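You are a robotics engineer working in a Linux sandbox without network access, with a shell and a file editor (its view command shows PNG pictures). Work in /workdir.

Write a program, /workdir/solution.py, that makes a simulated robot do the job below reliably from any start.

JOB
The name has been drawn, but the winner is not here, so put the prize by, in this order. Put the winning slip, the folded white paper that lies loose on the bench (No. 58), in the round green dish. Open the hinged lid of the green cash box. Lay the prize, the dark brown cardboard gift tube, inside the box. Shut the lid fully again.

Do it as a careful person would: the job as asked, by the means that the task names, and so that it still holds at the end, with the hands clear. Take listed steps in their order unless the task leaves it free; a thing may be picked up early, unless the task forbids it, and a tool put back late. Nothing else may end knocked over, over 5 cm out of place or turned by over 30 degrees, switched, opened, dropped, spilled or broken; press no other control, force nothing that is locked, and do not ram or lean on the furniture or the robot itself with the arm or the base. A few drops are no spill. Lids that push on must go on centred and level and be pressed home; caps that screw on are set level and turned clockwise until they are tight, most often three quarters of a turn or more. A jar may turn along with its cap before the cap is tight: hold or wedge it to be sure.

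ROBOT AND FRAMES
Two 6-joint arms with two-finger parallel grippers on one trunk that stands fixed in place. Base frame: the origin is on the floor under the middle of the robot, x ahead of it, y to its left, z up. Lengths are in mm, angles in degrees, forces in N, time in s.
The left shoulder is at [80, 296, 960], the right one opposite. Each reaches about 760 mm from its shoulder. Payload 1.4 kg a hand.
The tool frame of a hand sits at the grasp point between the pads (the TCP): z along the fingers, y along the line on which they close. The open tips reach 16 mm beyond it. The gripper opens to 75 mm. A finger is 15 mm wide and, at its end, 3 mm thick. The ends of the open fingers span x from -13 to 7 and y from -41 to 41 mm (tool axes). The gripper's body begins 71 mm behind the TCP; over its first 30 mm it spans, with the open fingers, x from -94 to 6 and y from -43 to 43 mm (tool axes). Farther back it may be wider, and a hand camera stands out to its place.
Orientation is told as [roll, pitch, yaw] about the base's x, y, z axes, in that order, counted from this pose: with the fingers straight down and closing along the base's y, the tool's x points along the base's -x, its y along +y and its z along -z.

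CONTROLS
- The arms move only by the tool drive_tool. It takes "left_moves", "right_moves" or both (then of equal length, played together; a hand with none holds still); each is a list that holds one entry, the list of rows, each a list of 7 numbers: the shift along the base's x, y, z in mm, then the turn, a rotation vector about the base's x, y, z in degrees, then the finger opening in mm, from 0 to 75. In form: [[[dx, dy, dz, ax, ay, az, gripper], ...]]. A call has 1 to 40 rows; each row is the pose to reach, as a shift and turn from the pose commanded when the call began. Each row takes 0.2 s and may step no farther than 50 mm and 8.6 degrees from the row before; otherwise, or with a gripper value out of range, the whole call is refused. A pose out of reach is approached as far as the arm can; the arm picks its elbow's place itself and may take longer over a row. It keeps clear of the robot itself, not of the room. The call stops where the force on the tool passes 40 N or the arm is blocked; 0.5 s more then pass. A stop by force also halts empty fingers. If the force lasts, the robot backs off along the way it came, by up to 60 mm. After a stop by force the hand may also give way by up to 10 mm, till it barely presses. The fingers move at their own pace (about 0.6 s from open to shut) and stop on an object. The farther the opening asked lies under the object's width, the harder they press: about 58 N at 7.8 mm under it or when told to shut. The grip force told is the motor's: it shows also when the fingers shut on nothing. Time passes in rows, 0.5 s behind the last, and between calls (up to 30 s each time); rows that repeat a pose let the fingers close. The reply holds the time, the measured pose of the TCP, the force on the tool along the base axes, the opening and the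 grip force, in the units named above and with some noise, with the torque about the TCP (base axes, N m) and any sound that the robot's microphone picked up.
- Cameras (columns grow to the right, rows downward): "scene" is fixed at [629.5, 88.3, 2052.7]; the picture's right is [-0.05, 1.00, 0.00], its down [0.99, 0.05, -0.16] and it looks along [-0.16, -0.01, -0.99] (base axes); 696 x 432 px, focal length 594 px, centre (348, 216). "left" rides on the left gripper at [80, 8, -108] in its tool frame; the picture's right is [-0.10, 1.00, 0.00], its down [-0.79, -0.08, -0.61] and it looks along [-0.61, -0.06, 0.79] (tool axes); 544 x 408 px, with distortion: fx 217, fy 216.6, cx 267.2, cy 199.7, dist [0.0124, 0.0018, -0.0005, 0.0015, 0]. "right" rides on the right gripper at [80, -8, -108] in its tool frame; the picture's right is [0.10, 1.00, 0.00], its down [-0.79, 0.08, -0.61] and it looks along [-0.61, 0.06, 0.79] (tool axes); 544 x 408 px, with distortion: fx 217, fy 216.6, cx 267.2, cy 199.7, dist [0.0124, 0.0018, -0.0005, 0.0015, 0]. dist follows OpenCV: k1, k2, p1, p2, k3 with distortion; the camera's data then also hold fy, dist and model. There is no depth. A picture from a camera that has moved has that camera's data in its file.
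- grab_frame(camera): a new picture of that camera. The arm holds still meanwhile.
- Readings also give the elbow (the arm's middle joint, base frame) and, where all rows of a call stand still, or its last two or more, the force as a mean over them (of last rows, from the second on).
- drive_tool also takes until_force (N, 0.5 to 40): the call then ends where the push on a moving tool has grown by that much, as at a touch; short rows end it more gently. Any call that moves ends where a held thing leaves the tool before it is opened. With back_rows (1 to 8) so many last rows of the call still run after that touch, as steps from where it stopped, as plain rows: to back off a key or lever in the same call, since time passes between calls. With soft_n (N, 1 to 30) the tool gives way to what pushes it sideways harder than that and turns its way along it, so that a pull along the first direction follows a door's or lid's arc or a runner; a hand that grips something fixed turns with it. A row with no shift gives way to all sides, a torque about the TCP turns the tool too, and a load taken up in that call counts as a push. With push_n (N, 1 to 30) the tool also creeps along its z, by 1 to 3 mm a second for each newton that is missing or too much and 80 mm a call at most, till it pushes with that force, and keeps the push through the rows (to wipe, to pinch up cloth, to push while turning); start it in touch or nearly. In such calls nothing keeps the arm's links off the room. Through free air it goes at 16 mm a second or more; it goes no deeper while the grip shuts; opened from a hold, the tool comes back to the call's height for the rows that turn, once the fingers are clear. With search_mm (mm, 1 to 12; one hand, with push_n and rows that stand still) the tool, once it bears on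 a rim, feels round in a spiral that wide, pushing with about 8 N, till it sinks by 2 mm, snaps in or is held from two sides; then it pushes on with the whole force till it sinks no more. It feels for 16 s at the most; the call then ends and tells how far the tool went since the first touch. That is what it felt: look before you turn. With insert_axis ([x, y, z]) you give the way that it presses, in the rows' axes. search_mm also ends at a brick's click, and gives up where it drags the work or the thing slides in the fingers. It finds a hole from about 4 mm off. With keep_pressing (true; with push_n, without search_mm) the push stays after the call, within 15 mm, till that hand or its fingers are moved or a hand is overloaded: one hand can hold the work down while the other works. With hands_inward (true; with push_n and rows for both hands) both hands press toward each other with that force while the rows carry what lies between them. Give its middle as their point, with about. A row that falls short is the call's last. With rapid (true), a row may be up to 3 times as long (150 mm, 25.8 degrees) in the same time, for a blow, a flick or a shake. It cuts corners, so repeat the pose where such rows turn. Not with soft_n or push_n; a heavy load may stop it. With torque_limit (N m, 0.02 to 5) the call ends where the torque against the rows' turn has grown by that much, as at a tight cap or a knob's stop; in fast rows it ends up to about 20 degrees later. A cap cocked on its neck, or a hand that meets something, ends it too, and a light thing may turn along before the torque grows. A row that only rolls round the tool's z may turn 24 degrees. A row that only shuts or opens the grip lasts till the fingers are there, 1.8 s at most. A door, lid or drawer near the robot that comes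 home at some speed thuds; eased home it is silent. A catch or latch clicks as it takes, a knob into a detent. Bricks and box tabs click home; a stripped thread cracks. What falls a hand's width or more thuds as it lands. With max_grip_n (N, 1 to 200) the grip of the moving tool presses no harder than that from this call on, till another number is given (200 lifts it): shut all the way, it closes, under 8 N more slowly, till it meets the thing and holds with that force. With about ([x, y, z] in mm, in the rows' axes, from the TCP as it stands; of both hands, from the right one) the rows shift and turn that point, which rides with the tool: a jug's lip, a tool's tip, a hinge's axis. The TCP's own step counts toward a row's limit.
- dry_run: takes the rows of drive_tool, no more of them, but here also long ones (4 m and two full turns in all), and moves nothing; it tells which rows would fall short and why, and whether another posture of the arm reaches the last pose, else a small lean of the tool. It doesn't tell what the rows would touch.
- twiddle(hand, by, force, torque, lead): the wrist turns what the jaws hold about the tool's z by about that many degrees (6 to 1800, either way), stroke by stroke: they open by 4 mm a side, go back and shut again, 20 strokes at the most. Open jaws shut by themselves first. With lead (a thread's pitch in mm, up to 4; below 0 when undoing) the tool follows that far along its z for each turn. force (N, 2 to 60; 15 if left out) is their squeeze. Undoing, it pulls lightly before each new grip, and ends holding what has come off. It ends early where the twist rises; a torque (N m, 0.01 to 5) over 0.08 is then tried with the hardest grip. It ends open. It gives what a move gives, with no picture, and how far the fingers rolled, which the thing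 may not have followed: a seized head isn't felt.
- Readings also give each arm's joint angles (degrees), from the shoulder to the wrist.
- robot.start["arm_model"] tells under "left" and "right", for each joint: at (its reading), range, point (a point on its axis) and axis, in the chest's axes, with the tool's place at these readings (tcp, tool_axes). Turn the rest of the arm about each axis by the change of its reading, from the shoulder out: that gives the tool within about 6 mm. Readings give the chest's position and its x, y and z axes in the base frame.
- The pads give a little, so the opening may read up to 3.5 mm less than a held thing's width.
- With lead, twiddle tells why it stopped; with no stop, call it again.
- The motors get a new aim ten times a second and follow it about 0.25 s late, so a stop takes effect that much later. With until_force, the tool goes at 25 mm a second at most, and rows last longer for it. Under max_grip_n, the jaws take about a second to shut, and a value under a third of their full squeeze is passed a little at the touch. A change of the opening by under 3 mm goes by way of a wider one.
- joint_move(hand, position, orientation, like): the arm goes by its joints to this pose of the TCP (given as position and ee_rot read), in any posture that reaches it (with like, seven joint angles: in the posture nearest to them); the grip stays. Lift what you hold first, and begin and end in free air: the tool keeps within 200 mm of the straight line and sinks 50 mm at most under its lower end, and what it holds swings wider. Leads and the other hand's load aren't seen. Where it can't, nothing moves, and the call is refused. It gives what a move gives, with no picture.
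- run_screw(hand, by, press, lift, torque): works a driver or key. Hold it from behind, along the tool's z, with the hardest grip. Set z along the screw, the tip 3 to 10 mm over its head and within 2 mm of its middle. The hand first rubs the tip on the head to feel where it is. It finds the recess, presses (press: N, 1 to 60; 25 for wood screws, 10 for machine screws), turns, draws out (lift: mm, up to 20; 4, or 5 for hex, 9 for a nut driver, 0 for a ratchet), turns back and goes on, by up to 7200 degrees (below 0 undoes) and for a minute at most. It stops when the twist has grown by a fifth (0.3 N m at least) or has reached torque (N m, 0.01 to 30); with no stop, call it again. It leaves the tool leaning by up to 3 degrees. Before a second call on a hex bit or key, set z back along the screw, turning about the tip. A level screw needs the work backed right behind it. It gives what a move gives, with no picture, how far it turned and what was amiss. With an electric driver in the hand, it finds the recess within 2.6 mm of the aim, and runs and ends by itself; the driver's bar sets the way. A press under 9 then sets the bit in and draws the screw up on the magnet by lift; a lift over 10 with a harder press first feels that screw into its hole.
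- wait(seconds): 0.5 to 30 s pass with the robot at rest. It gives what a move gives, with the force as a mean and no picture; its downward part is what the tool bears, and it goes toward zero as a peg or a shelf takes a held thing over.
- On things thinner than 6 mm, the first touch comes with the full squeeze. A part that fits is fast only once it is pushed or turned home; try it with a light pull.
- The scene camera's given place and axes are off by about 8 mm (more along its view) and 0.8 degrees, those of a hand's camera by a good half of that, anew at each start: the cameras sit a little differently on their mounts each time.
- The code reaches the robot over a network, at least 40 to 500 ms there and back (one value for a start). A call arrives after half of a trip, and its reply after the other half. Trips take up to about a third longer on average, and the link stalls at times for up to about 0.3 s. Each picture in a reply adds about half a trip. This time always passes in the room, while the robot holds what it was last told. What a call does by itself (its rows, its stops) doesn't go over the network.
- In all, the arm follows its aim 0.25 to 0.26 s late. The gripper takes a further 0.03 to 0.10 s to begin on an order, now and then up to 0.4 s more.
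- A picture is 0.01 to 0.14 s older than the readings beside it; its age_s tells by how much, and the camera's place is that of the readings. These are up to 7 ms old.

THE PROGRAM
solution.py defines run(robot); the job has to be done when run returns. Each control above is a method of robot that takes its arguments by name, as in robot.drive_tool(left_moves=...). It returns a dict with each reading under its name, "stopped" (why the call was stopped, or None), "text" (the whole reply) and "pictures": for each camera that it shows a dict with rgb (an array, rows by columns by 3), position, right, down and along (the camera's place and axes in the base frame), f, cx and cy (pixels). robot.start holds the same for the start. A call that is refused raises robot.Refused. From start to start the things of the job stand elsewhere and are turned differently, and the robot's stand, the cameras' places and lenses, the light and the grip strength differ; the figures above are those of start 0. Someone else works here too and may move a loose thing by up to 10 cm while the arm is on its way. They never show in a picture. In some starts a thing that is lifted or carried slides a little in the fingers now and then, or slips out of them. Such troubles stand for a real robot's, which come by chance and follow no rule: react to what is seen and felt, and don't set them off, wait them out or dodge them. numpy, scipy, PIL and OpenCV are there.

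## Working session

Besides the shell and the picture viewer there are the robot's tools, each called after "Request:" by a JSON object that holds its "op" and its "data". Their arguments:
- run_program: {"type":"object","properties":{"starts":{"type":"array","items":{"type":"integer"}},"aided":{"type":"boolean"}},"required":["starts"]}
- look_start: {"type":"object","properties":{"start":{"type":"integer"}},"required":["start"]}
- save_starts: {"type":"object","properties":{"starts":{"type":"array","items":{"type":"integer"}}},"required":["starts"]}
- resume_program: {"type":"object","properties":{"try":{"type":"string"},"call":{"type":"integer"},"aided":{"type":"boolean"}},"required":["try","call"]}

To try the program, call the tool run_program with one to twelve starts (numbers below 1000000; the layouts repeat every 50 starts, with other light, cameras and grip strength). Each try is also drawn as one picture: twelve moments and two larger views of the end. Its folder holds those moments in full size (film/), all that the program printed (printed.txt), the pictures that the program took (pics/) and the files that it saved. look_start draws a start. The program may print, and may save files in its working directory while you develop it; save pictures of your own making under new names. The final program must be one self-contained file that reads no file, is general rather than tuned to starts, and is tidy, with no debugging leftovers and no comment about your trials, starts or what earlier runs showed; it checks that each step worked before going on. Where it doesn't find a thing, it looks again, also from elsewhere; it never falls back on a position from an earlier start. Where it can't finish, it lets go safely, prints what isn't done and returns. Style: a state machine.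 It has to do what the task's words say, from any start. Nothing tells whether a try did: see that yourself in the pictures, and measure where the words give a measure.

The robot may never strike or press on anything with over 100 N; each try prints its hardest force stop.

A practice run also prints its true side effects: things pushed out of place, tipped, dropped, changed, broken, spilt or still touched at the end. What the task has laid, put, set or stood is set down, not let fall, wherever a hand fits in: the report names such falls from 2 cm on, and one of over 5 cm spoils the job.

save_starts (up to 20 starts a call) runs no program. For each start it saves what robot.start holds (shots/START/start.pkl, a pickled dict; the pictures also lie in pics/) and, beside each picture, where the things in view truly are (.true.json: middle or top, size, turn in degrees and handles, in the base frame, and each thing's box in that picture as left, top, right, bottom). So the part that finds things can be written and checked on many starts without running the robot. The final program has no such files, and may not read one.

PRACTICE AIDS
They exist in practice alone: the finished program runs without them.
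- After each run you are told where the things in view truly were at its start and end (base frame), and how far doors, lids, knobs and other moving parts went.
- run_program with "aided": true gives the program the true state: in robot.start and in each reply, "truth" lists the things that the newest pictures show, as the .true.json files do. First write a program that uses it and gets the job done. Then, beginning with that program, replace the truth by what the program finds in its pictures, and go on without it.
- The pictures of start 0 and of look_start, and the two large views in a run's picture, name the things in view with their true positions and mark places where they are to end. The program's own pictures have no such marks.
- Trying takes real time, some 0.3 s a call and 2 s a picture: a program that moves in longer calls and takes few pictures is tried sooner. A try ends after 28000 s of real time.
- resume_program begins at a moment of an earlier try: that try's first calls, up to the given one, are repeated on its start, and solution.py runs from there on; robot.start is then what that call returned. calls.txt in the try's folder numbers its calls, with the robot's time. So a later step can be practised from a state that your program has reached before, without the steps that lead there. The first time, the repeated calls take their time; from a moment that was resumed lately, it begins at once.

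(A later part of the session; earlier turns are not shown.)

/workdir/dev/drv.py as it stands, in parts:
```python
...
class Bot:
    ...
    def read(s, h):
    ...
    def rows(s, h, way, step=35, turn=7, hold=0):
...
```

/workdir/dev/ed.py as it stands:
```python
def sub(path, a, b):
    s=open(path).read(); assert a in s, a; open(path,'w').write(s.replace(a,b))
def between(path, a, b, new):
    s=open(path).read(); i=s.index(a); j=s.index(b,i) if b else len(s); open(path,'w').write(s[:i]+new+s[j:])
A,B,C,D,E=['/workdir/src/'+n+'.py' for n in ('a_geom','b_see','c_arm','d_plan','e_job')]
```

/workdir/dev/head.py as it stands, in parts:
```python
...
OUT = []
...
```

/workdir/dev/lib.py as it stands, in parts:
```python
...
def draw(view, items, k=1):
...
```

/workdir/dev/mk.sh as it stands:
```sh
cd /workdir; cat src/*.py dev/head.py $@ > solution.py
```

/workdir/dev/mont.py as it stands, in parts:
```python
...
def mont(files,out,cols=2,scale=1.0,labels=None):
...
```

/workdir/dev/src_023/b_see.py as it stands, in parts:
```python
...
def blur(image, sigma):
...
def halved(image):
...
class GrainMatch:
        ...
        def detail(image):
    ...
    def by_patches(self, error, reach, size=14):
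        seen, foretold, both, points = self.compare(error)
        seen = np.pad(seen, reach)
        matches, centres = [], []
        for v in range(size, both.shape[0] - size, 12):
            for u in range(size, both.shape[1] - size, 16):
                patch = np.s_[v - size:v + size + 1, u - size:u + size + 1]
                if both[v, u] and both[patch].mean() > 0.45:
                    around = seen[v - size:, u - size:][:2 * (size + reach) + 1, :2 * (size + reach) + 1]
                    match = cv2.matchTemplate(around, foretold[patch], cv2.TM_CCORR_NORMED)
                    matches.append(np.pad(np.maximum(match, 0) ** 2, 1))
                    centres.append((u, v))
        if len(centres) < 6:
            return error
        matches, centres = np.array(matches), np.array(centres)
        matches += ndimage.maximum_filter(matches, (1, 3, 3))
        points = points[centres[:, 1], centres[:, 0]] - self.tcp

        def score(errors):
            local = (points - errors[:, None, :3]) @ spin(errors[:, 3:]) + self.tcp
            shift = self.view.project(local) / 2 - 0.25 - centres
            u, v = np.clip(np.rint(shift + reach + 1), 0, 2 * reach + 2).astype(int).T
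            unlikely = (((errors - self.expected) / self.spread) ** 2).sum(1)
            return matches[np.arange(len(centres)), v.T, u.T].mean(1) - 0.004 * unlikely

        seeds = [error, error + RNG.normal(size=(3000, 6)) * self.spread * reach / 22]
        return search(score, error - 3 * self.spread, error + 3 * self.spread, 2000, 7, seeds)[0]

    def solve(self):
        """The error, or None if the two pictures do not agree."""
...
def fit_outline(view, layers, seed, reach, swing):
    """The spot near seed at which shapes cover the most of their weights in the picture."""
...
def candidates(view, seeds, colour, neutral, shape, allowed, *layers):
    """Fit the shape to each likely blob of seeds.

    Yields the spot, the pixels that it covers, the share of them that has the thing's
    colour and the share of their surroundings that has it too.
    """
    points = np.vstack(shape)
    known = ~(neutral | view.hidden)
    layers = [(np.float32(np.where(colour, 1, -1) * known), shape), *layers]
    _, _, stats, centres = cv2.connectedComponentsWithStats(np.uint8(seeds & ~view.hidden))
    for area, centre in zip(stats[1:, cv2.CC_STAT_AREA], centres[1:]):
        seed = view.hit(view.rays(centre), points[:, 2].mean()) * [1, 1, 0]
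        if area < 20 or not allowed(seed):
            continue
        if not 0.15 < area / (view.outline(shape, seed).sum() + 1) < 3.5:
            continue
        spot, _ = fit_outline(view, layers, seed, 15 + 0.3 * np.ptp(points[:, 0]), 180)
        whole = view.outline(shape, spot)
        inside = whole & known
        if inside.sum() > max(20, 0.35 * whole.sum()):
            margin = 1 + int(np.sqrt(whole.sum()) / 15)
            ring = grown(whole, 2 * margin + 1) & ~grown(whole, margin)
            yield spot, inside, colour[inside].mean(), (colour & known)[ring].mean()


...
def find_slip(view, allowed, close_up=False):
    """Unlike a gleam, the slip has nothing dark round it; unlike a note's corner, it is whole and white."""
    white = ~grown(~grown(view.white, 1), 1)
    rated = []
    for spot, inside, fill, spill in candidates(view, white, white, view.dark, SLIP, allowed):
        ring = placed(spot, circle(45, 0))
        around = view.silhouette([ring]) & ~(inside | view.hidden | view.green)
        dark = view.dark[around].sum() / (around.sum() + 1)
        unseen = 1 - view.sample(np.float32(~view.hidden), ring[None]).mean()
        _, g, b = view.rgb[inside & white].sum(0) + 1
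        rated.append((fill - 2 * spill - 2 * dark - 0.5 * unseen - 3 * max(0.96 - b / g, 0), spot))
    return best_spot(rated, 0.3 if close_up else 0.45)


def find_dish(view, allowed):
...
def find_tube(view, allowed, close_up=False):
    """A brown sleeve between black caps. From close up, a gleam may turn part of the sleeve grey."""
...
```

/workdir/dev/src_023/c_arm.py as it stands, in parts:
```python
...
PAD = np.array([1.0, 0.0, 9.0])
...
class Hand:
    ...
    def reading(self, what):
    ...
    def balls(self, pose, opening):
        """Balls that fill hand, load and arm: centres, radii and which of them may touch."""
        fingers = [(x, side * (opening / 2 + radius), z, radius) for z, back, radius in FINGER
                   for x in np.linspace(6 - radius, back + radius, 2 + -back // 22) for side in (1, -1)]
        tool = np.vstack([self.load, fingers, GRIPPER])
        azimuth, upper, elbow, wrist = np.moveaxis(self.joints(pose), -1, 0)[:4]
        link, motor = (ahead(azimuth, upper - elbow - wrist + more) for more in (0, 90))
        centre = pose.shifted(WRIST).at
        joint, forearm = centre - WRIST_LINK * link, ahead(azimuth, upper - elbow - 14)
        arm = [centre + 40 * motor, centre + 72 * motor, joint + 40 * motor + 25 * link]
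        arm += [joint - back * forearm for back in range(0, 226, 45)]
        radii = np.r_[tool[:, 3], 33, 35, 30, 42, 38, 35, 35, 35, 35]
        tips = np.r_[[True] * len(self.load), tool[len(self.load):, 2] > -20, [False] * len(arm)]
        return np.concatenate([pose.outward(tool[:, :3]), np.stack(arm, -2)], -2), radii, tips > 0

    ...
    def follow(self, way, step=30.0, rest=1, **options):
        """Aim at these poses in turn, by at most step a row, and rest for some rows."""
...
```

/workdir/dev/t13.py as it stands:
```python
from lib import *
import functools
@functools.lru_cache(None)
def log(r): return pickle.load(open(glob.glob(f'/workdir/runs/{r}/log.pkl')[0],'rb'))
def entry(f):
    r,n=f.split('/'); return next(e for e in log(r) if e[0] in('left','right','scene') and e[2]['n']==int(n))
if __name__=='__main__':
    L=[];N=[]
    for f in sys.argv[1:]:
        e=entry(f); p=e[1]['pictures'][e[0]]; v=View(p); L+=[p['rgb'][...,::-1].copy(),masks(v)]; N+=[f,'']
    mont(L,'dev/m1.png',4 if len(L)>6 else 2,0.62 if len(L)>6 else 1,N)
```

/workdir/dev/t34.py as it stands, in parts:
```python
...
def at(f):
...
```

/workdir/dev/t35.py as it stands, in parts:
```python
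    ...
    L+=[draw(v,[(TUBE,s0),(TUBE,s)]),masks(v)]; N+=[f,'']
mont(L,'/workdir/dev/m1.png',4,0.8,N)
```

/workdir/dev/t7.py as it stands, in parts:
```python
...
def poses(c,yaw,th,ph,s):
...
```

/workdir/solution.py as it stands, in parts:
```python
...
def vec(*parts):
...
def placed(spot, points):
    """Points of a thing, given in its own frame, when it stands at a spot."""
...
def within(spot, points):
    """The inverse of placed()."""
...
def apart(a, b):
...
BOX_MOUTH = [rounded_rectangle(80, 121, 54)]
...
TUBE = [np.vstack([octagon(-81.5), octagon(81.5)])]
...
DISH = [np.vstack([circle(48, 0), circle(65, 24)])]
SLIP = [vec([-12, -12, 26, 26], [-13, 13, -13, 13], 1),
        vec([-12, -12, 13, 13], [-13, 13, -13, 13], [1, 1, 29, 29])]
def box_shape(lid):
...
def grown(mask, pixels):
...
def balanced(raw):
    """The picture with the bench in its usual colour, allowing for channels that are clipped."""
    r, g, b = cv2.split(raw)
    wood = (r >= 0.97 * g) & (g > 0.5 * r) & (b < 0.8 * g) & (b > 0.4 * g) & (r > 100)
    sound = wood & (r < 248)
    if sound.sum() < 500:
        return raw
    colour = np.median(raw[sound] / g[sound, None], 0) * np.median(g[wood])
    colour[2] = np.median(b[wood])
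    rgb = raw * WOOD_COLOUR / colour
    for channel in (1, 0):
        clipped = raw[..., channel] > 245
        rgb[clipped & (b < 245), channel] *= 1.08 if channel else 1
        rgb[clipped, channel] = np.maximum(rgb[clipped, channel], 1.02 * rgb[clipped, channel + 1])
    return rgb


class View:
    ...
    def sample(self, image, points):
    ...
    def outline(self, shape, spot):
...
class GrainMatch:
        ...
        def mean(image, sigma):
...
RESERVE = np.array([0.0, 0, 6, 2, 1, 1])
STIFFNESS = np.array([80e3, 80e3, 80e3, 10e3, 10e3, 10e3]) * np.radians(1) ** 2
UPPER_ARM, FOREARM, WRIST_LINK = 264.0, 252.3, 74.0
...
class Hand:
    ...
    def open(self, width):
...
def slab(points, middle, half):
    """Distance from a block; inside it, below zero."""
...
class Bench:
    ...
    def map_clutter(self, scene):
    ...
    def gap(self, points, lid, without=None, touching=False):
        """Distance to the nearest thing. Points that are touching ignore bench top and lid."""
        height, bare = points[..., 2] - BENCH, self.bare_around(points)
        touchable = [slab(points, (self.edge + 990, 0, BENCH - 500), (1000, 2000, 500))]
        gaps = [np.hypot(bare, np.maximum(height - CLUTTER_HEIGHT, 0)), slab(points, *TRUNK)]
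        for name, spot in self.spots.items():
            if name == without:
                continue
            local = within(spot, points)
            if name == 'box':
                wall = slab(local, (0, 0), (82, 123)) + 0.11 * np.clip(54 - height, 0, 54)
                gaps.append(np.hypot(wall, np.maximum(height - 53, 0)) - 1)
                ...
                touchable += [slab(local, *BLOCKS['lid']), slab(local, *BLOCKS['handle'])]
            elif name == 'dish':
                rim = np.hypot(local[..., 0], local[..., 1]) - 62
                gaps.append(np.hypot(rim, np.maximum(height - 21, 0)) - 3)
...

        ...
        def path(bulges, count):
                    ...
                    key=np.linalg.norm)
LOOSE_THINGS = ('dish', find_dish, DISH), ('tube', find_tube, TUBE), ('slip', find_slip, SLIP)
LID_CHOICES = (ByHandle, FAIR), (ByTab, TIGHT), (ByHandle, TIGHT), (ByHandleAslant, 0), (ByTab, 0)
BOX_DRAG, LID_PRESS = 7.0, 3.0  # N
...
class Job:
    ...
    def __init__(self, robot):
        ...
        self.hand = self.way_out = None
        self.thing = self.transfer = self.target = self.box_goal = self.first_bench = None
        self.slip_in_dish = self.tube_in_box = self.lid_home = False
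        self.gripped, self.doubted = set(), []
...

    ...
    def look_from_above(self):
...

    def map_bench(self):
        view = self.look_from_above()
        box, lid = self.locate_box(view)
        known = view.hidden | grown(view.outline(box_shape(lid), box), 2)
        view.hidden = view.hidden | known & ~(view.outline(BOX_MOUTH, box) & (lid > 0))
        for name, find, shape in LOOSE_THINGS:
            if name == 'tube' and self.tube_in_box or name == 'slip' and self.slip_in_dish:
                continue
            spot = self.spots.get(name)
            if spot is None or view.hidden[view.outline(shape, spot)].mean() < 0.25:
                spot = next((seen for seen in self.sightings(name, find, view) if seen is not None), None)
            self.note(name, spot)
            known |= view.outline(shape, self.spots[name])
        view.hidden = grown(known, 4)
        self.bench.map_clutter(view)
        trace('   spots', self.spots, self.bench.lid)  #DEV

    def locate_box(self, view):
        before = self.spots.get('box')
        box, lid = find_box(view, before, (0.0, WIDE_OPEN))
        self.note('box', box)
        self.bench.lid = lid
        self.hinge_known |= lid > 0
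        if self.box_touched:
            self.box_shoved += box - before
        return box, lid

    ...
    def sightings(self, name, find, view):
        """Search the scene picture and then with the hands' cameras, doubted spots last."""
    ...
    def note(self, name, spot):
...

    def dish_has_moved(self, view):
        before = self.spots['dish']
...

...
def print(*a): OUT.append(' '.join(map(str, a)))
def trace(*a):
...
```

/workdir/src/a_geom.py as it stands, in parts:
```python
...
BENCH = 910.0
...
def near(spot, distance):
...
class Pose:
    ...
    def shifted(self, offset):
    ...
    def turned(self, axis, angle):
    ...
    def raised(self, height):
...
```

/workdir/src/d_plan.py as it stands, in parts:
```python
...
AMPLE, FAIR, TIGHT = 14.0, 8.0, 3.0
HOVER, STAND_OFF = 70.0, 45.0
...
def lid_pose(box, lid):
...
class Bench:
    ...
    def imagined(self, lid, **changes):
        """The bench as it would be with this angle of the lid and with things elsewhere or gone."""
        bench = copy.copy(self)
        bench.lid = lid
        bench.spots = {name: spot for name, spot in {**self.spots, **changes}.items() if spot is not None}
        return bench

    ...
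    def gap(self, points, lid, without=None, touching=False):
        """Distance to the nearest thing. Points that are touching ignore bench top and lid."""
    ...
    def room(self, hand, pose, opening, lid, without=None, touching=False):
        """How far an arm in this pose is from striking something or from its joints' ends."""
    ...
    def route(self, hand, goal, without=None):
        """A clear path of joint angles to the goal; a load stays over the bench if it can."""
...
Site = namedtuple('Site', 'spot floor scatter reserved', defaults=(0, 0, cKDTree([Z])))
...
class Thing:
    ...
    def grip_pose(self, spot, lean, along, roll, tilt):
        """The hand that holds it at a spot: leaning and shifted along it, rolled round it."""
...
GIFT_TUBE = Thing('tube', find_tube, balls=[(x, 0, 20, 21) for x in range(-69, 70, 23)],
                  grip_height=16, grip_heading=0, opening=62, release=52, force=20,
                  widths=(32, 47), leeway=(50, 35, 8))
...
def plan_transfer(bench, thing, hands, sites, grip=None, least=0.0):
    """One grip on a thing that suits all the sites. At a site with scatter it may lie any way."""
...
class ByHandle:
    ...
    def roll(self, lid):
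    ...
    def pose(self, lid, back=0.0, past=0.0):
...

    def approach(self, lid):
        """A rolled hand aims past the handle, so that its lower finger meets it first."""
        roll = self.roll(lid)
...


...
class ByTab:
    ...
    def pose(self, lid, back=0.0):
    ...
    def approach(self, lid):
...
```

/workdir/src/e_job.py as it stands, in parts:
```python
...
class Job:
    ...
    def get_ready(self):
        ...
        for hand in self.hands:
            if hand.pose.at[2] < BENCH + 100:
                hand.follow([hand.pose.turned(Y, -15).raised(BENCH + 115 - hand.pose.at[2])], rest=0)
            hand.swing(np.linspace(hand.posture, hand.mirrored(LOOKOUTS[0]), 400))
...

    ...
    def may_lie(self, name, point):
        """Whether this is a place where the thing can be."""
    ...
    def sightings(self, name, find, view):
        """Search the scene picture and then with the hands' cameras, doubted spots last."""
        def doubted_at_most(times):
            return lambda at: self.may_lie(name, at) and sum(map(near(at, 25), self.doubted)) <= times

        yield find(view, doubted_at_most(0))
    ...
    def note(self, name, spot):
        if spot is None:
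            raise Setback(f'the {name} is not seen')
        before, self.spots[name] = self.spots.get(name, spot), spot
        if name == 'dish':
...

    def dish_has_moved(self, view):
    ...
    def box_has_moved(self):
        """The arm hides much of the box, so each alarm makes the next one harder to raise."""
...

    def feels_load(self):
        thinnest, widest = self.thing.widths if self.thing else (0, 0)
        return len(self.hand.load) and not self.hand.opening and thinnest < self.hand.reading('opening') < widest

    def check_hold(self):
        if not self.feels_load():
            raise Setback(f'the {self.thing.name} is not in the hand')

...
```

```bash
cd /workdir && cp -r src dev/src_027 && python3 - <<'E'
import sys; sys.path.insert(0,'/workdir/dev')
from ed import *
between(E,"    def map_bench(self):","    def locate_box(self, view):",'''    def map_bench(self):
        view = self.look_from_above()
        box, lid = self.locate_box(view)
        known = view.hidden | grown(view.outline(box_shape(lid), box), 2)
        view.hidden = view.hidden | known & ~(view.outline(BOX_MOUTH, box) & (lid > 0))
        known |= view.outline(DISH, self.locate('dish', find_dish, DISH, view))
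        if not self.tube_in_box:
            known |= view.outline(TUBE, self.locate('tube', find_tube, TUBE, view))
        if self.dish_has_brightened(view) and 'slip' not in self.spots:
            self.slip_in_dish = True
        if not self.slip_in_dish:
            known |= view.outline(SLIP, self.locate('slip', find_slip, SLIP, view))
        view.hidden = grown(known, 4)
        self.bench.map_clutter(view)
        trace('   spots', self.spots, self.bench.lid)  #DEV

    def locate(self, name, find, shape, view):
        """The spot of a loose thing. One that is hidden now keeps the spot where it was seen."""
        spot = self.spots.get(name)
        if spot is None or view.hidden[view.outline(shape, spot)].mean() < 0.25:
            spot = next((seen for seen in self.sightings(name, find, view) if seen is not None), None)
        self.note(name, spot)
        return spot

''')
sub(E,"LOOSE_THINGS = ('dish', find_dish, DISH), ('tube', find_tube, TUBE), ('slip', find_slip, SLIP)\n","")
between(E,"        if name == 'dish':\n            self.slip_in_dish &=","    def dish_has_moved",'''        if name == 'dish' and self.slip_in_dish and apart(spot, before) > 15:
            self.slip_in_dish = False
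            self.spots.pop('slip', None)
        elif name == 'slip':
            self.slip_in_dish = apart(placed(spot, 7 * X), self.spots['dish']) < 45
        elif name == 'tube':
            corners = within(self.spots['box'], placed(spot, TUBE[0]))
            self.tube_in_box = slab(corners, (0, 0), (90, 131)).max() < 0

    def dish_has_brightened(self, view):
        """Whether paper, however bent, has come into the dish since the slip was first gripped."""
        x, y = np.mgrid[-50:51:2, -50:51:2]
        floor = placed(self.spots['dish'] * (1, 1, 0), vec(x, y, 10))
        red = view.sample(view.rgb[..., 0] * ~view.hidden, floor)
        if 'slip' not in self.gripped:
            self.empty_dish = ndimage.maximum_filter(red, 3)
        return (red > self.empty_dish + 30)[np.hypot(x, y) < 48].mean() > 0.02

''')
sub(E,"        self.thing = self.transfer = self.target = self.box_goal = self.first_bench = None\n","        self.thing = self.transfer = self.target = self.box_goal = None\n        self.first_bench = self.empty_dish = None\n")
sub(B,'''    for channel in (1, 0):
        clipped = raw[..., channel] > 245
        rgb[clipped & (b < 245), channel] *= 1.08 if channel else 1
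''','''    rgb[(g > 245) & (b < 245), 1] *= 1.08
    for channel in (1, 0):
        clipped = raw[..., channel] > 245
''')
sub(C,"STIFFNESS = np.array([80e3, 80e3, 80e3, 10e3, 10e3, 10e3]) * np.radians(1) ** 2","STIFFNESS = np.array([80e3, 80e3, 80e3, 10e3, 10e3, 10e3]) * np.radians(1) ** 2  # N mm / degree^2")
E
cat > dev/final.sh <<'E'
cd /workdir; cat src/*.py | grep -v '#DEV$' | python3 -c "
import sys,re
s=sys.stdin.read(); s=re.sub(r'\n+(# ---)',r'\n\n\n\1',s); sys.stdout.write(s.rstrip()+'\n')" > solution.py
E
sh dev/final.sh; wc -l solution.py; awk 'length>100{c++} length>105{print NR": "length} END{print c" over 100"}' solution.py | tr '\n' ' '; python3 - <<'E'
import ast,re,collections
s=open('/workdir/solution.py').read(); t=ast.parse(s)
cnt=collections.Counter(re.findall(r'[A-Za-z_]\w*',s))
names=set()
for n in ast.walk(t):
    if isinstance(n,(ast.FunctionDef,ast.ClassDef)): names.add(n.name)
    if isinstance(n,ast.Name) and isinstance(n.ctx,ast.Store): names.add(n.id)
    if isinstance(n,ast.Attribute) and isinstance(n.ctx,ast.Store): names.add(n.attr)
    if isinstance(n,ast.alias): names.add(n.asname or n.name)
print('once:',[n for n in names if cnt[n]==1])
for f in ast.walk(t):
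    if isinstance(f,ast.FunctionDef):
        st={n.id for n in ast.walk(f) if isinstance(n,ast.Name) and isinstance(n.ctx,ast.Store)}|{a.arg for a in f.args.args}
        ld={n.id for n in ast.walk(f) if isinstance(n,ast.Name) and isinstance(n.ctx,ast.Load)}
        if st-ld-{'_','self'}: print(f.name,st-ld-{'_','self'})
print(cnt['trace'],cnt['truth'],cnt['open'])
E
grep -n "without" solution.py
```

```text
1465 solution.py
378: 106 445: 108 471: 106 793: 106 925: 107 955: 106 961: 107 962: 108 1161: 106 1394: 113 31 over 100 once: ['__getitem__']
0 0 9
800:    def gap(self, points, lid, without=None, touching=False):
806:            if name == without:
821:    def room(self, hand, pose, opening, lid, without=None, touching=False):
824:        gap = (self.gap(centres, lid, without, tips & touching) - radii).min(-1)
827:    def route(self, hand, goal, without=None):
835:        ends = self.room(hand, hand.pose_at(np.array([start, goal])), hand.opening, self.lid, without)
841:            room = self.room(hand, poses, hand.opening, self.lid, without)
```

```bash
cd /workdir && grep -n "\.route(" src/*.py; grep -v '#DEV$' src/*.py -h | awk 'length>100'
```

```text
src/e_job.py:352:            self.hand.swing(self.bench.route(self.hand, self.hand.mirrored(PARKED)))
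src/e_job.py:359:        hand.swing(self.bench.route(hand, hand.joints(pose)))
        self.at, self.axes = np.broadcast_to(at, shape + (3,)), np.broadcast_to(axes, shape + (3, 3))
        edge = np.linalg.norm(su * dv - sv * du, axis=-1) - np.linalg.norm(su * du + sv * dv, axis=-1)
        return detail(halved(view.grain)), detail(halved(foretold[..., 0])), both > 0, halved(points)
                    around = seen[v - size:, u - size:][:2 * (size + reach) + 1, :2 * (size + reach) + 1]
            alike = blur(seen * foretold, 6) / np.sqrt(blur(seen ** 2, 6) * blur(foretold ** 2, 6) + 1e-6)
            error = error + 1.3 * np.linalg.solve(weighted @ effect.T + np.diag(self.spread ** -2), pull)
    """Unlike a gleam, the slip has nothing dark round it; unlike a note's corner, it is whole and white."""
    """A brown sleeve between black caps. From close up, a gleam may turn part of the sleeve grey."""
    for spot, inside, fill, spill in candidates(view, seeds, view.dark, lettering, TUBE, allowed, sleeve):
    """The spot of the box and which of these angles its lid has. before is its last spot, if any."""
    """An arm with its gripper and camera. Poses are true ones; aims are in terms of its readings."""
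                   for x in np.linspace(6 - radius, back + radius, 2 + -back // 22) for side in (1, -1)]
        self.follow(poses[np.searchsorted(rows, np.linspace(0, rows[-1], int(rows[-1]) + 2)[1:])], 45)
        bench.spots = {name: spot for name, spot in {**self.spots, **changes}.items() if spot is not None}
        ends = self.room(hand, hand.pose_at(np.array([start, goal])), hand.opening, self.lid, without)
            poses = thing.grip_pose(spot, lean, along, roll, tilt).raised([site.floor, site.floor + HOVER])
                cost = cost + 2 * np.linalg.norm((spot - site.spot)[..., :2], axis=-1) / site.scatter
        self.cost = 0.02 * abs(along) + 0.02 * abs(lean - 30) + 0.004 * (first_roll ** 2 + last_roll ** 2)
        handle = lid_pose(self.box, lid).shifted(vec(86 + past, self.along, 34)).turned(Y, -self.roll(lid))
        return handle.shifted(vec(0, 0, back)).turned(Z, self.flip).turned(Y, 180 - self.lean).shifted(-PAD)
        x, z, pitch = (np.interp(lid, self.STATIONS[:, 0], column) for column in self.STATIONS.T[1:])
    """The hand that moves the lid and its track, by the first of the choices that leaves its room."""
        return bench.room(hand, track.pose(lids, backs), kind.opening, lids, touching=True), track.cost
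        if shift.any() and (box[0] < bench.edge + 70 or shut.gap(new_ground, 0.0, 'box').min() < TIGHT):
                hand.follow([hand.pose.turned(Y, -15).raised(BENCH + 115 - hand.pose.at[2])], rest=0)
                self.transfer = plan_transfer(self.bench, GIFT_TUBE, self.hands, (Site(tube), Site(spot)))
        if target == 'dish' and self.dish_has_moved(view) or target == 'box' and self.box_has_moved():
            spot = next((seen for seen in self.sightings(name, find, view) if seen is not None), None)
            return lambda at: self.may_lie(name, at) and sum(map(near(at, 25), self.doubted)) <= times
        self.note('dish', find_dish(self.look_from_above(), near(before, 150)) if spot is None else spot)
        return len(self.hand.load) and not self.hand.opening and thinnest < self.hand.reading('opening') < widest
```

```bash
cd /workdir && python3 - <<'E'
import sys; sys.path.insert(0,'/workdir/dev')
from ed import *
sub(A,"        self.at, self.axes = np.broadcast_to(at, shape + (3,)), np.broadcast_to(axes, shape + (3, 3))","        self.at = np.broadcast_to(at, shape + (3,))\n        self.axes = np.broadcast_to(axes, shape + (3, 3))")
sub(B,"        edge = np.linalg.norm(su * dv - sv * du, axis=-1) - np.linalg.norm(su * du + sv * dv, axis=-1)\n        best = shifts[np.sqrt(np.maximum(edge, 0))","        across, lengthwise = np.linalg.norm([su * dv - sv * du, su * du + sv * dv], axis=-1)\n        best = shifts[np.sqrt(np.maximum(across - lengthwise, 0))")
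sub(B,"        return detail(halved(view.grain)), detail(halved(foretold[..., 0])), both > 0, halved(points)","        seen, foretold = halved(view.grain), halved(foretold[..., 0])\n        return detail(seen), detail(foretold), both > 0, halved(points)")
sub(B,"[:2 * (size + reach) + 1, :2 * (size + reach) + 1]","[:span, :span]")
sub(B,"        seen = np.pad(seen, reach)\n","        seen, span = np.pad(seen, reach), 2 * (size + reach) + 1\n")
sub(B,"            alike = blur(seen * foretold, 6) / np.sqrt(blur(seen ** 2, 6) * blur(foretold ** 2, 6) + 1e-6)","            contrast = np.sqrt(blur(seen ** 2, 6) * blur(foretold ** 2, 6) + 1e-6)\n            alike = blur(seen * foretold, 6) / contrast")
sub(B,"            error = error + 1.3 * np.linalg.solve(weighted @ effect.T + np.diag(self.spread ** -2), pull)","            certainty = weighted @ effect.T + np.diag(self.spread ** -2)\n            error = error + 1.3 * np.linalg.solve(certainty, pull)")
sub(B,"Unlike a gleam, the slip has nothing dark round it; unlike a note's corner, it is whole and white.","Unlike a gleam, the slip has nothing dark round it; unlike a note, it is small and white.")
sub(B,"From close up, a gleam may turn part of the sleeve grey.","From close up, a gleam may turn part of it grey.")
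sub(B,"    rated = []\n    for spot, inside, fill, spill in candidates(view, seeds, view.dark, lettering, TUBE, allowed, sleeve):","    found = candidates(view, seeds, view.dark, lettering, TUBE, allowed, sleeve)\n    rated = []\n    for spot, inside, fill, spill in found:")
sub(B,"The spot of the box and which of these angles its lid has. before is its last spot, if any.","The spot of the box, near the one before if any, and which of these angles its lid has.")
sub(C,"An arm with its gripper and camera. Poses are true ones; aims are in terms of its readings.","An arm with gripper and camera. Poses are true ones; aims are in terms of its readings.")
sub(C,"""        fingers = [(x, side * (opening / 2 + radius), z, radius) for z, back, radius in FINGER
                   for x in np.linspace(6 - radius, back + radius, 2 + -back // 22) for side in (1, -1)]""","""        fingers = [(x, side * (opening / 2 + radius), z, radius)
                   for z, back, radius in FINGER for side in (1, -1)
                   for x in np.linspace(6 - radius, back + radius, 2 + -back // 22)]""")
sub(C,"        self.follow(poses[np.searchsorted(rows, np.linspace(0, rows[-1], int(rows[-1]) + 2)[1:])], 45)","        evenly = np.linspace(0, rows[-1], int(rows[-1]) + 2)[1:]\n        self.follow(poses[np.searchsorted(rows, evenly)], step=45)")
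sub(D,"""        bench = copy.copy(self)
        bench.lid = lid
        bench.spots = {name: spot for name, spot in {**self.spots, **changes}.items() if spot is not None}""","""        bench, spots = copy.copy(self), {**self.spots, **changes}
        bench.spots = {name: spot for name, spot in spots.items() if spot is not None}
        bench.lid = lid""")
sub(D,"def route(self, hand, goal, without=None):","def route(self, hand, goal):")
sub(D,"hand.opening, self.lid, without)","hand.opening, self.lid)")
sub(D,".raised([site.floor, site.floor + HOVER])",".raised(site.floor + vec(0, HOVER))")
sub(D,"                cost = cost + 2 * np.linalg.norm((spot - site.spot)[..., :2], axis=-1) / site.scatter","                offset = np.linalg.norm((spot - site.spot)[..., :2], axis=-1)\n                cost = cost + 2 * offset / site.scatter")
sub(D,"0.02 * abs(along) + 0.02 * abs(lean - 30) + 0.004 * (first_roll ** 2 + last_roll ** 2)","0.02 * (abs(along) + abs(lean - 30)) + 0.004 * np.hypot(*self.rolls) ** 2")
between(D,"        handle = lid_pose(self.box, lid).shifted(vec(86 + past","    def approach(self, lid):\n        \"\"\"A rolled","""        handle = lid_pose(self.box, lid).shifted(vec(86 + past, self.along, 34))
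        pads = handle.turned(Y, -self.roll(lid)).shifted(vec(0, 0, back))
        return pads.turned(Z, self.flip).turned(Y, 180 - self.lean).shifted(-PAD)

""")
sub(D,"        x, z, pitch = (np.interp(lid, self.STATIONS[:, 0], column) for column in self.STATIONS.T[1:])","        lids, *columns = self.STATIONS.T\n        x, z, pitch = (np.interp(lid, lids, column) for column in columns)")
sub(D,"The hand that moves the lid and its track, by the first of the choices that leaves its room.","The hand that moves the lid and its track, by the first choice that leaves enough room.")
sub(D,"        return bench.room(hand, track.pose(lids, backs), kind.opening, lids, touching=True), track.cost","        room = bench.room(hand, track.pose(lids, backs), kind.opening, lids, touching=True)\n        return room, track.cost")
sub(D,"        if shift.any() and (box[0] < bench.edge + 70 or shut.gap(new_ground, 0.0, 'box').min() < TIGHT):","        if shift.any() and (box[0] < bench.edge + 70\n                            or shut.gap(new_ground, 0.0, 'box').min() < TIGHT):")
sub(E,"""            if hand.pose.at[2] < BENCH + 100:
                hand.follow([hand.pose.turned(Y, -15).raised(BENCH + 115 - hand.pose.at[2])], rest=0)""","""            height = hand.pose.at[2] - BENCH
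            if height < 100:
                hand.follow([hand.pose.turned(Y, -15).raised(115 - height)], rest=0)""")
sub(E,"                self.transfer = plan_transfer(self.bench, GIFT_TUBE, self.hands, (Site(tube), Site(spot)))","                sites = Site(tube), Site(spot)\n                self.transfer = plan_transfer(self.bench, GIFT_TUBE, self.hands, sites)")
sub(E,"""        if target == 'dish' and self.dish_has_moved(view) or target == 'box' and self.box_has_moved():
            return self.lay
""","""        if target == 'dish' and self.dish_has_moved(view):
            return self.lay
        if target == 'box' and self.box_has_moved():
            return self.lay
""")
sub(E,"            spot = next((seen for seen in self.sightings(name, find, view) if seen is not None), None)","            sightings = self.sightings(name, find, view)\n            spot = next((seen for seen in sightings if seen is not None), None)")
sub(E,"""        def doubted_at_most(times):
            return lambda at: self.may_lie(name, at) and sum(map(near(at, 25), self.doubted)) <= times
""","""        def allowed(doubts, point):
            return self.may_lie(name, point) and sum(map(near(point, 25), self.doubted)) <= doubts
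""")
sub(E,"doubted_at_most(","partial(allowed, ")
sub(E,"        self.note('dish', find_dish(self.look_from_above(), near(before, 150)) if spot is None else spot)","        if spot is None:\n            spot = find_dish(self.look_from_above(), near(before, 150))\n        self.note('dish', spot)")
between(E,"    def feels_load(self):","    def check_hold","""    def feels_load(self):
        if self.hand.opening or not len(self.hand.load):
            return False
        thinnest, widest = self.thing.widths
        return thinnest < self.hand.reading('opening') < widest

""")
E
grep -v '#DEV$' src/*.py -h | awk 'length>100'; cd dev; cat > t39.py <<'E'
from t34 import *
j,v=at('025_start110/43')
s=find_tube(v,near(j.spots['tube'],90),True); print(s,j.spots['tube'])
mont([draw(v,[(TUBE,j.spots['tube'])]),draw(v,[(TUBE,vec(488,384,-147))])],'/workdir/dev/m1.png',2,1,['scene spot','fit'])
print('\n'.join(OUT[-2:]))
E
python3 t39.py
```

```text
            poses = thing.grip_pose(spot, lean, along, roll, tilt).raised(site.floor + vec(0, HOVER))
   rated [(1.27, [502.0, 394.0, 34.0])]
[501.6 394.   33.6] [ 506.6  394.  -148. ]
```

View /workdir/dev/m1.png

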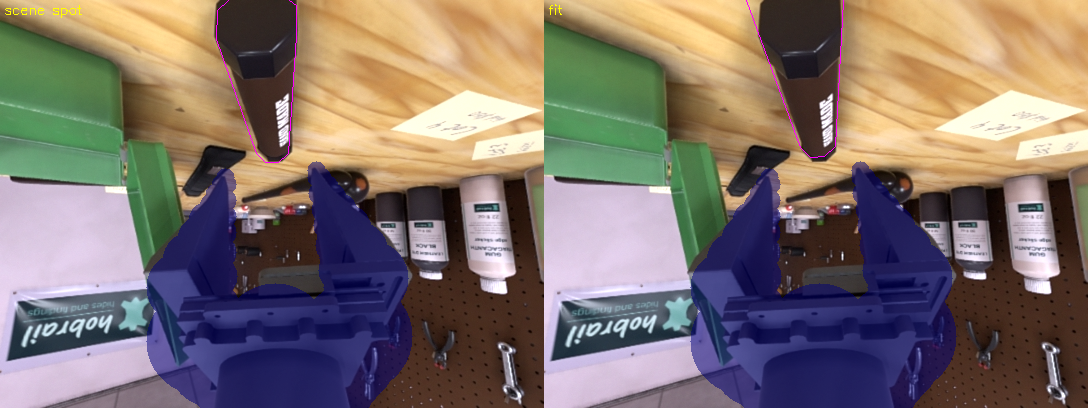

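```bash
cd /workdir && python3 - <<'E'
import sys; sys.path.insert(0,'/workdir/dev')
from ed import *
sub(B,"        spot, _ = fit_outline(view, layers, seed, 15 + 0.3 * np.ptp(points[:, 0]), 180)\n","        spot, _ = fit_outline(view, layers, seed, reach, 180)\n        spot, _ = fit_outline(view, layers, spot, 0.4 * reach, 12)\n")
sub(B,"    points = np.vstack(shape)\n","    points = np.vstack(shape)\n    reach = 15 + 0.3 * np.ptp(points[:, 0])\n")
sub(D,"            poses = thing.grip_pose(spot, lean, along, roll, tilt).raised(site.floor + vec(0, HOVER))\n","            heights = site.floor + vec(0, HOVER)\n            poses = thing.grip_pose(spot, lean, along, roll, tilt).raised(heights)\n")
E
cat dev/t8.py dev/par.sh; time sh dev/par.sh dev/t8.py > dev/t8.out 2>&1; wc -l dev/t8.out; tail -12 dev/t8.out | cut -c1-220
```

```text
import sys; sys.path.insert(0,'dev')
import lib; from lib import *
import os
R=[]
lib.trace=lambda *a:R.append(a)
class Fake: pass
for s in list(eval(os.environ.get('S','range(50)')))[int(sys.argv[1])::2]:
    R.clear()
    st,T=load(s); r=Fake(); r.start=st; r.grab_frame=lambda camera:st
    j=Job(r); lib.LOOKOUTS[:]=[]; c,a=true_box(T)
    try: j.map_bench()
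    except Setback as e: print(s,e); continue
    S=j.spots; off=S['box'][:2]-c
    e=lambda k,n:int(apart(S[k][:2]-off,T[n]['centre'])) if n in T else '?'
    sc=[[x[0] for x in r[1]][:2] for r in R if r[0]=='   rated']
    ev=[r[1] for r in R if 'tab' in r[0]][0]
    print(s,round(wrapped(S['box'][2]-a)),round(abs(ev),1),'D',e('dish','green dish'),*sc[0],'T',e('tube','gift tube'),*sc[1],'S',e('slip','entry slip'),*sc[2])
(OMP_NUM_THREADS=1 python $1 0 > /tmp/a & OMP_NUM_THREADS=1 python $1 1 > /tmp/b; wait); sort -s -n /tmp/a /tmp/b | tr -s ' ' | tr -d "',"
50 dev/t8.out
38 1 1.1 D 3 0.98 T 5 1.61 S 7 0.96 0.38
39 -1 0.9 D 6 0.95 T 11 1.3 1.06 S 1 0.93 0.06
40 0 1.2 D 2 0.97 T 3 1.7 S 3 0.99 0.37
41 -1 1.4 D 3 0.98 T 4 1.4 0.85 S 3 0.96 0.6
42 0 0.7 D 1 0.94 T 6 1.44 1.11 S 10 0.94 0.21
43 0 0.9 D 2 0.93 T 2 1.62 0.98 S 12 0.97 -0.1
44 -1 0.7 D 4 0.93 T 1 1.59 S 2 0.98 0.24
45 the tube is not seen
46 1 0.8 D 1 0.97 T 8 1.66 S 7 0.98 0.23
47 -1 1.1 D 5 0.92 T 4 1.62 1.04 S 3 0.93 0.43
48 -1 1.2 D 5 0.95 T 4 1.56 0.98 S 11 0.96 0.2
49 1 1.2 D 4 0.93 T 6 1.56 1.13 S 7 0.96 0.34
real	0m47.087s
user	1m17.:00s
sys	0m11.400s
```

```bash
cd /workdir && head -38 dev/t8.out | cut -c1-70 | paste - - ; sh dev/mk.sh
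```

```text
0 1 1.1 D 5 0.93 T 4 1.41 1.02 S 5 0.96 0.65	1 0 1.1 D 4 0.93 T 1 1.3 0.9 S 3 0.94 0.37
2 0 1.1 D 3 0.95 0.17 T 3 1.72 S 9 0.95 -0.07	3 1 1.2 D 2 0.97 T 6 1.64 S 8 0.86 0.48
4 0 1.4 D 2 0.93 T 4 1.58 S 9 0.91 0.4	5 0 1.4 D 3 0.96 T 3 1.63 1.05 S 6 0.92 0.57
6 -1 1.1 D 6 0.95 T 2 1.78 S 2 0.98 0.28	7 0 1.3 D 1 0.96 T 3 1.65 1.05 S 8 0.96 0.3
8 the tube is not seen	9 0 0.7 D 4 0.96 T 3 1.48 S 2 0.78 0.62
10 1 1.4 D 5 0.97 T 2 1.64 S 8 0.97 0.36	11 0 1.3 D 4 0.95 T 2 1.55 1.17 S 5 0.97 0.53
12 0 0.7 D 7 0.92 T 4 1.62 1.0 S 6 0.94 0.35	13 0 1.2 D 4 0.98 T 2 1.66 1.01 S 11 0.99
14 0 1.4 D 1 0.96 T 5 1.55 0.95 S 7 0.97 -0.16	15 -1 1.0 D 7 0.93 T 3 1.69 S 13 0.95 -0.09
16 the tube is not seen	17 0 1.1 D 3 0.94 T 1 1.61 S 9 0.97
18 0 0.6 D 6 0.93 T 5 1.51 1.01 S 11 0.92 0.69	19 the tube is not seen
20 0 0.9 D 4 0.93 T 1 1.57 S 7 0.96 0.47	21 0 1.4 D 4 0.92 T 1 1.56 0.91 S 6 0.92 0.15
22 0 0.6 D 4 0.98 T 2 1.62 S 2 0.96 0.41	23 0 1.2 D 0 0.97 T 4 1.48 S 8 0.98 -0.08
24 0 0.8 D 2 0.92 T 3 1.66 S 4 0.97 0.36	25 0 1.2 D 1 0.95 T 2 1.58 S 6 0.96 0.32
26 the tube is not seen	27 the slip is not seen
28 0 0.9 D 8 0.93 T 4 1.49 S 8 0.94 0.41	29 0 1.1 D 2 0.96 T 4 1.5 0.8 S 5 0.95 0.4
30 the tube is not seen	31 0 0.5 D 5 0.93 T 3 1.6 S 4 0.91 0.29
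32 -1 1.2 D 14 0.89 T 4 1.59 S 8 0.96 0.42	33 1 1.1 D 2 0.93 T 2 1.5 S 7 0.86 0.21
34 -1 0.5 D 7 0.97 T 5 1.38 S 5 0.97 0.34	35 1 1.2 D 1 0.96 T 1 1.67 1.03 S 6 0.94 0.04
36 0 0.8 D 3 0.89 T 4 1.42 1.06 S 8 0.88 0.27	37 0 0.3 D 3 0.97 0.25 T 3 1.73 0.69 S 4 0.89 0.66
```

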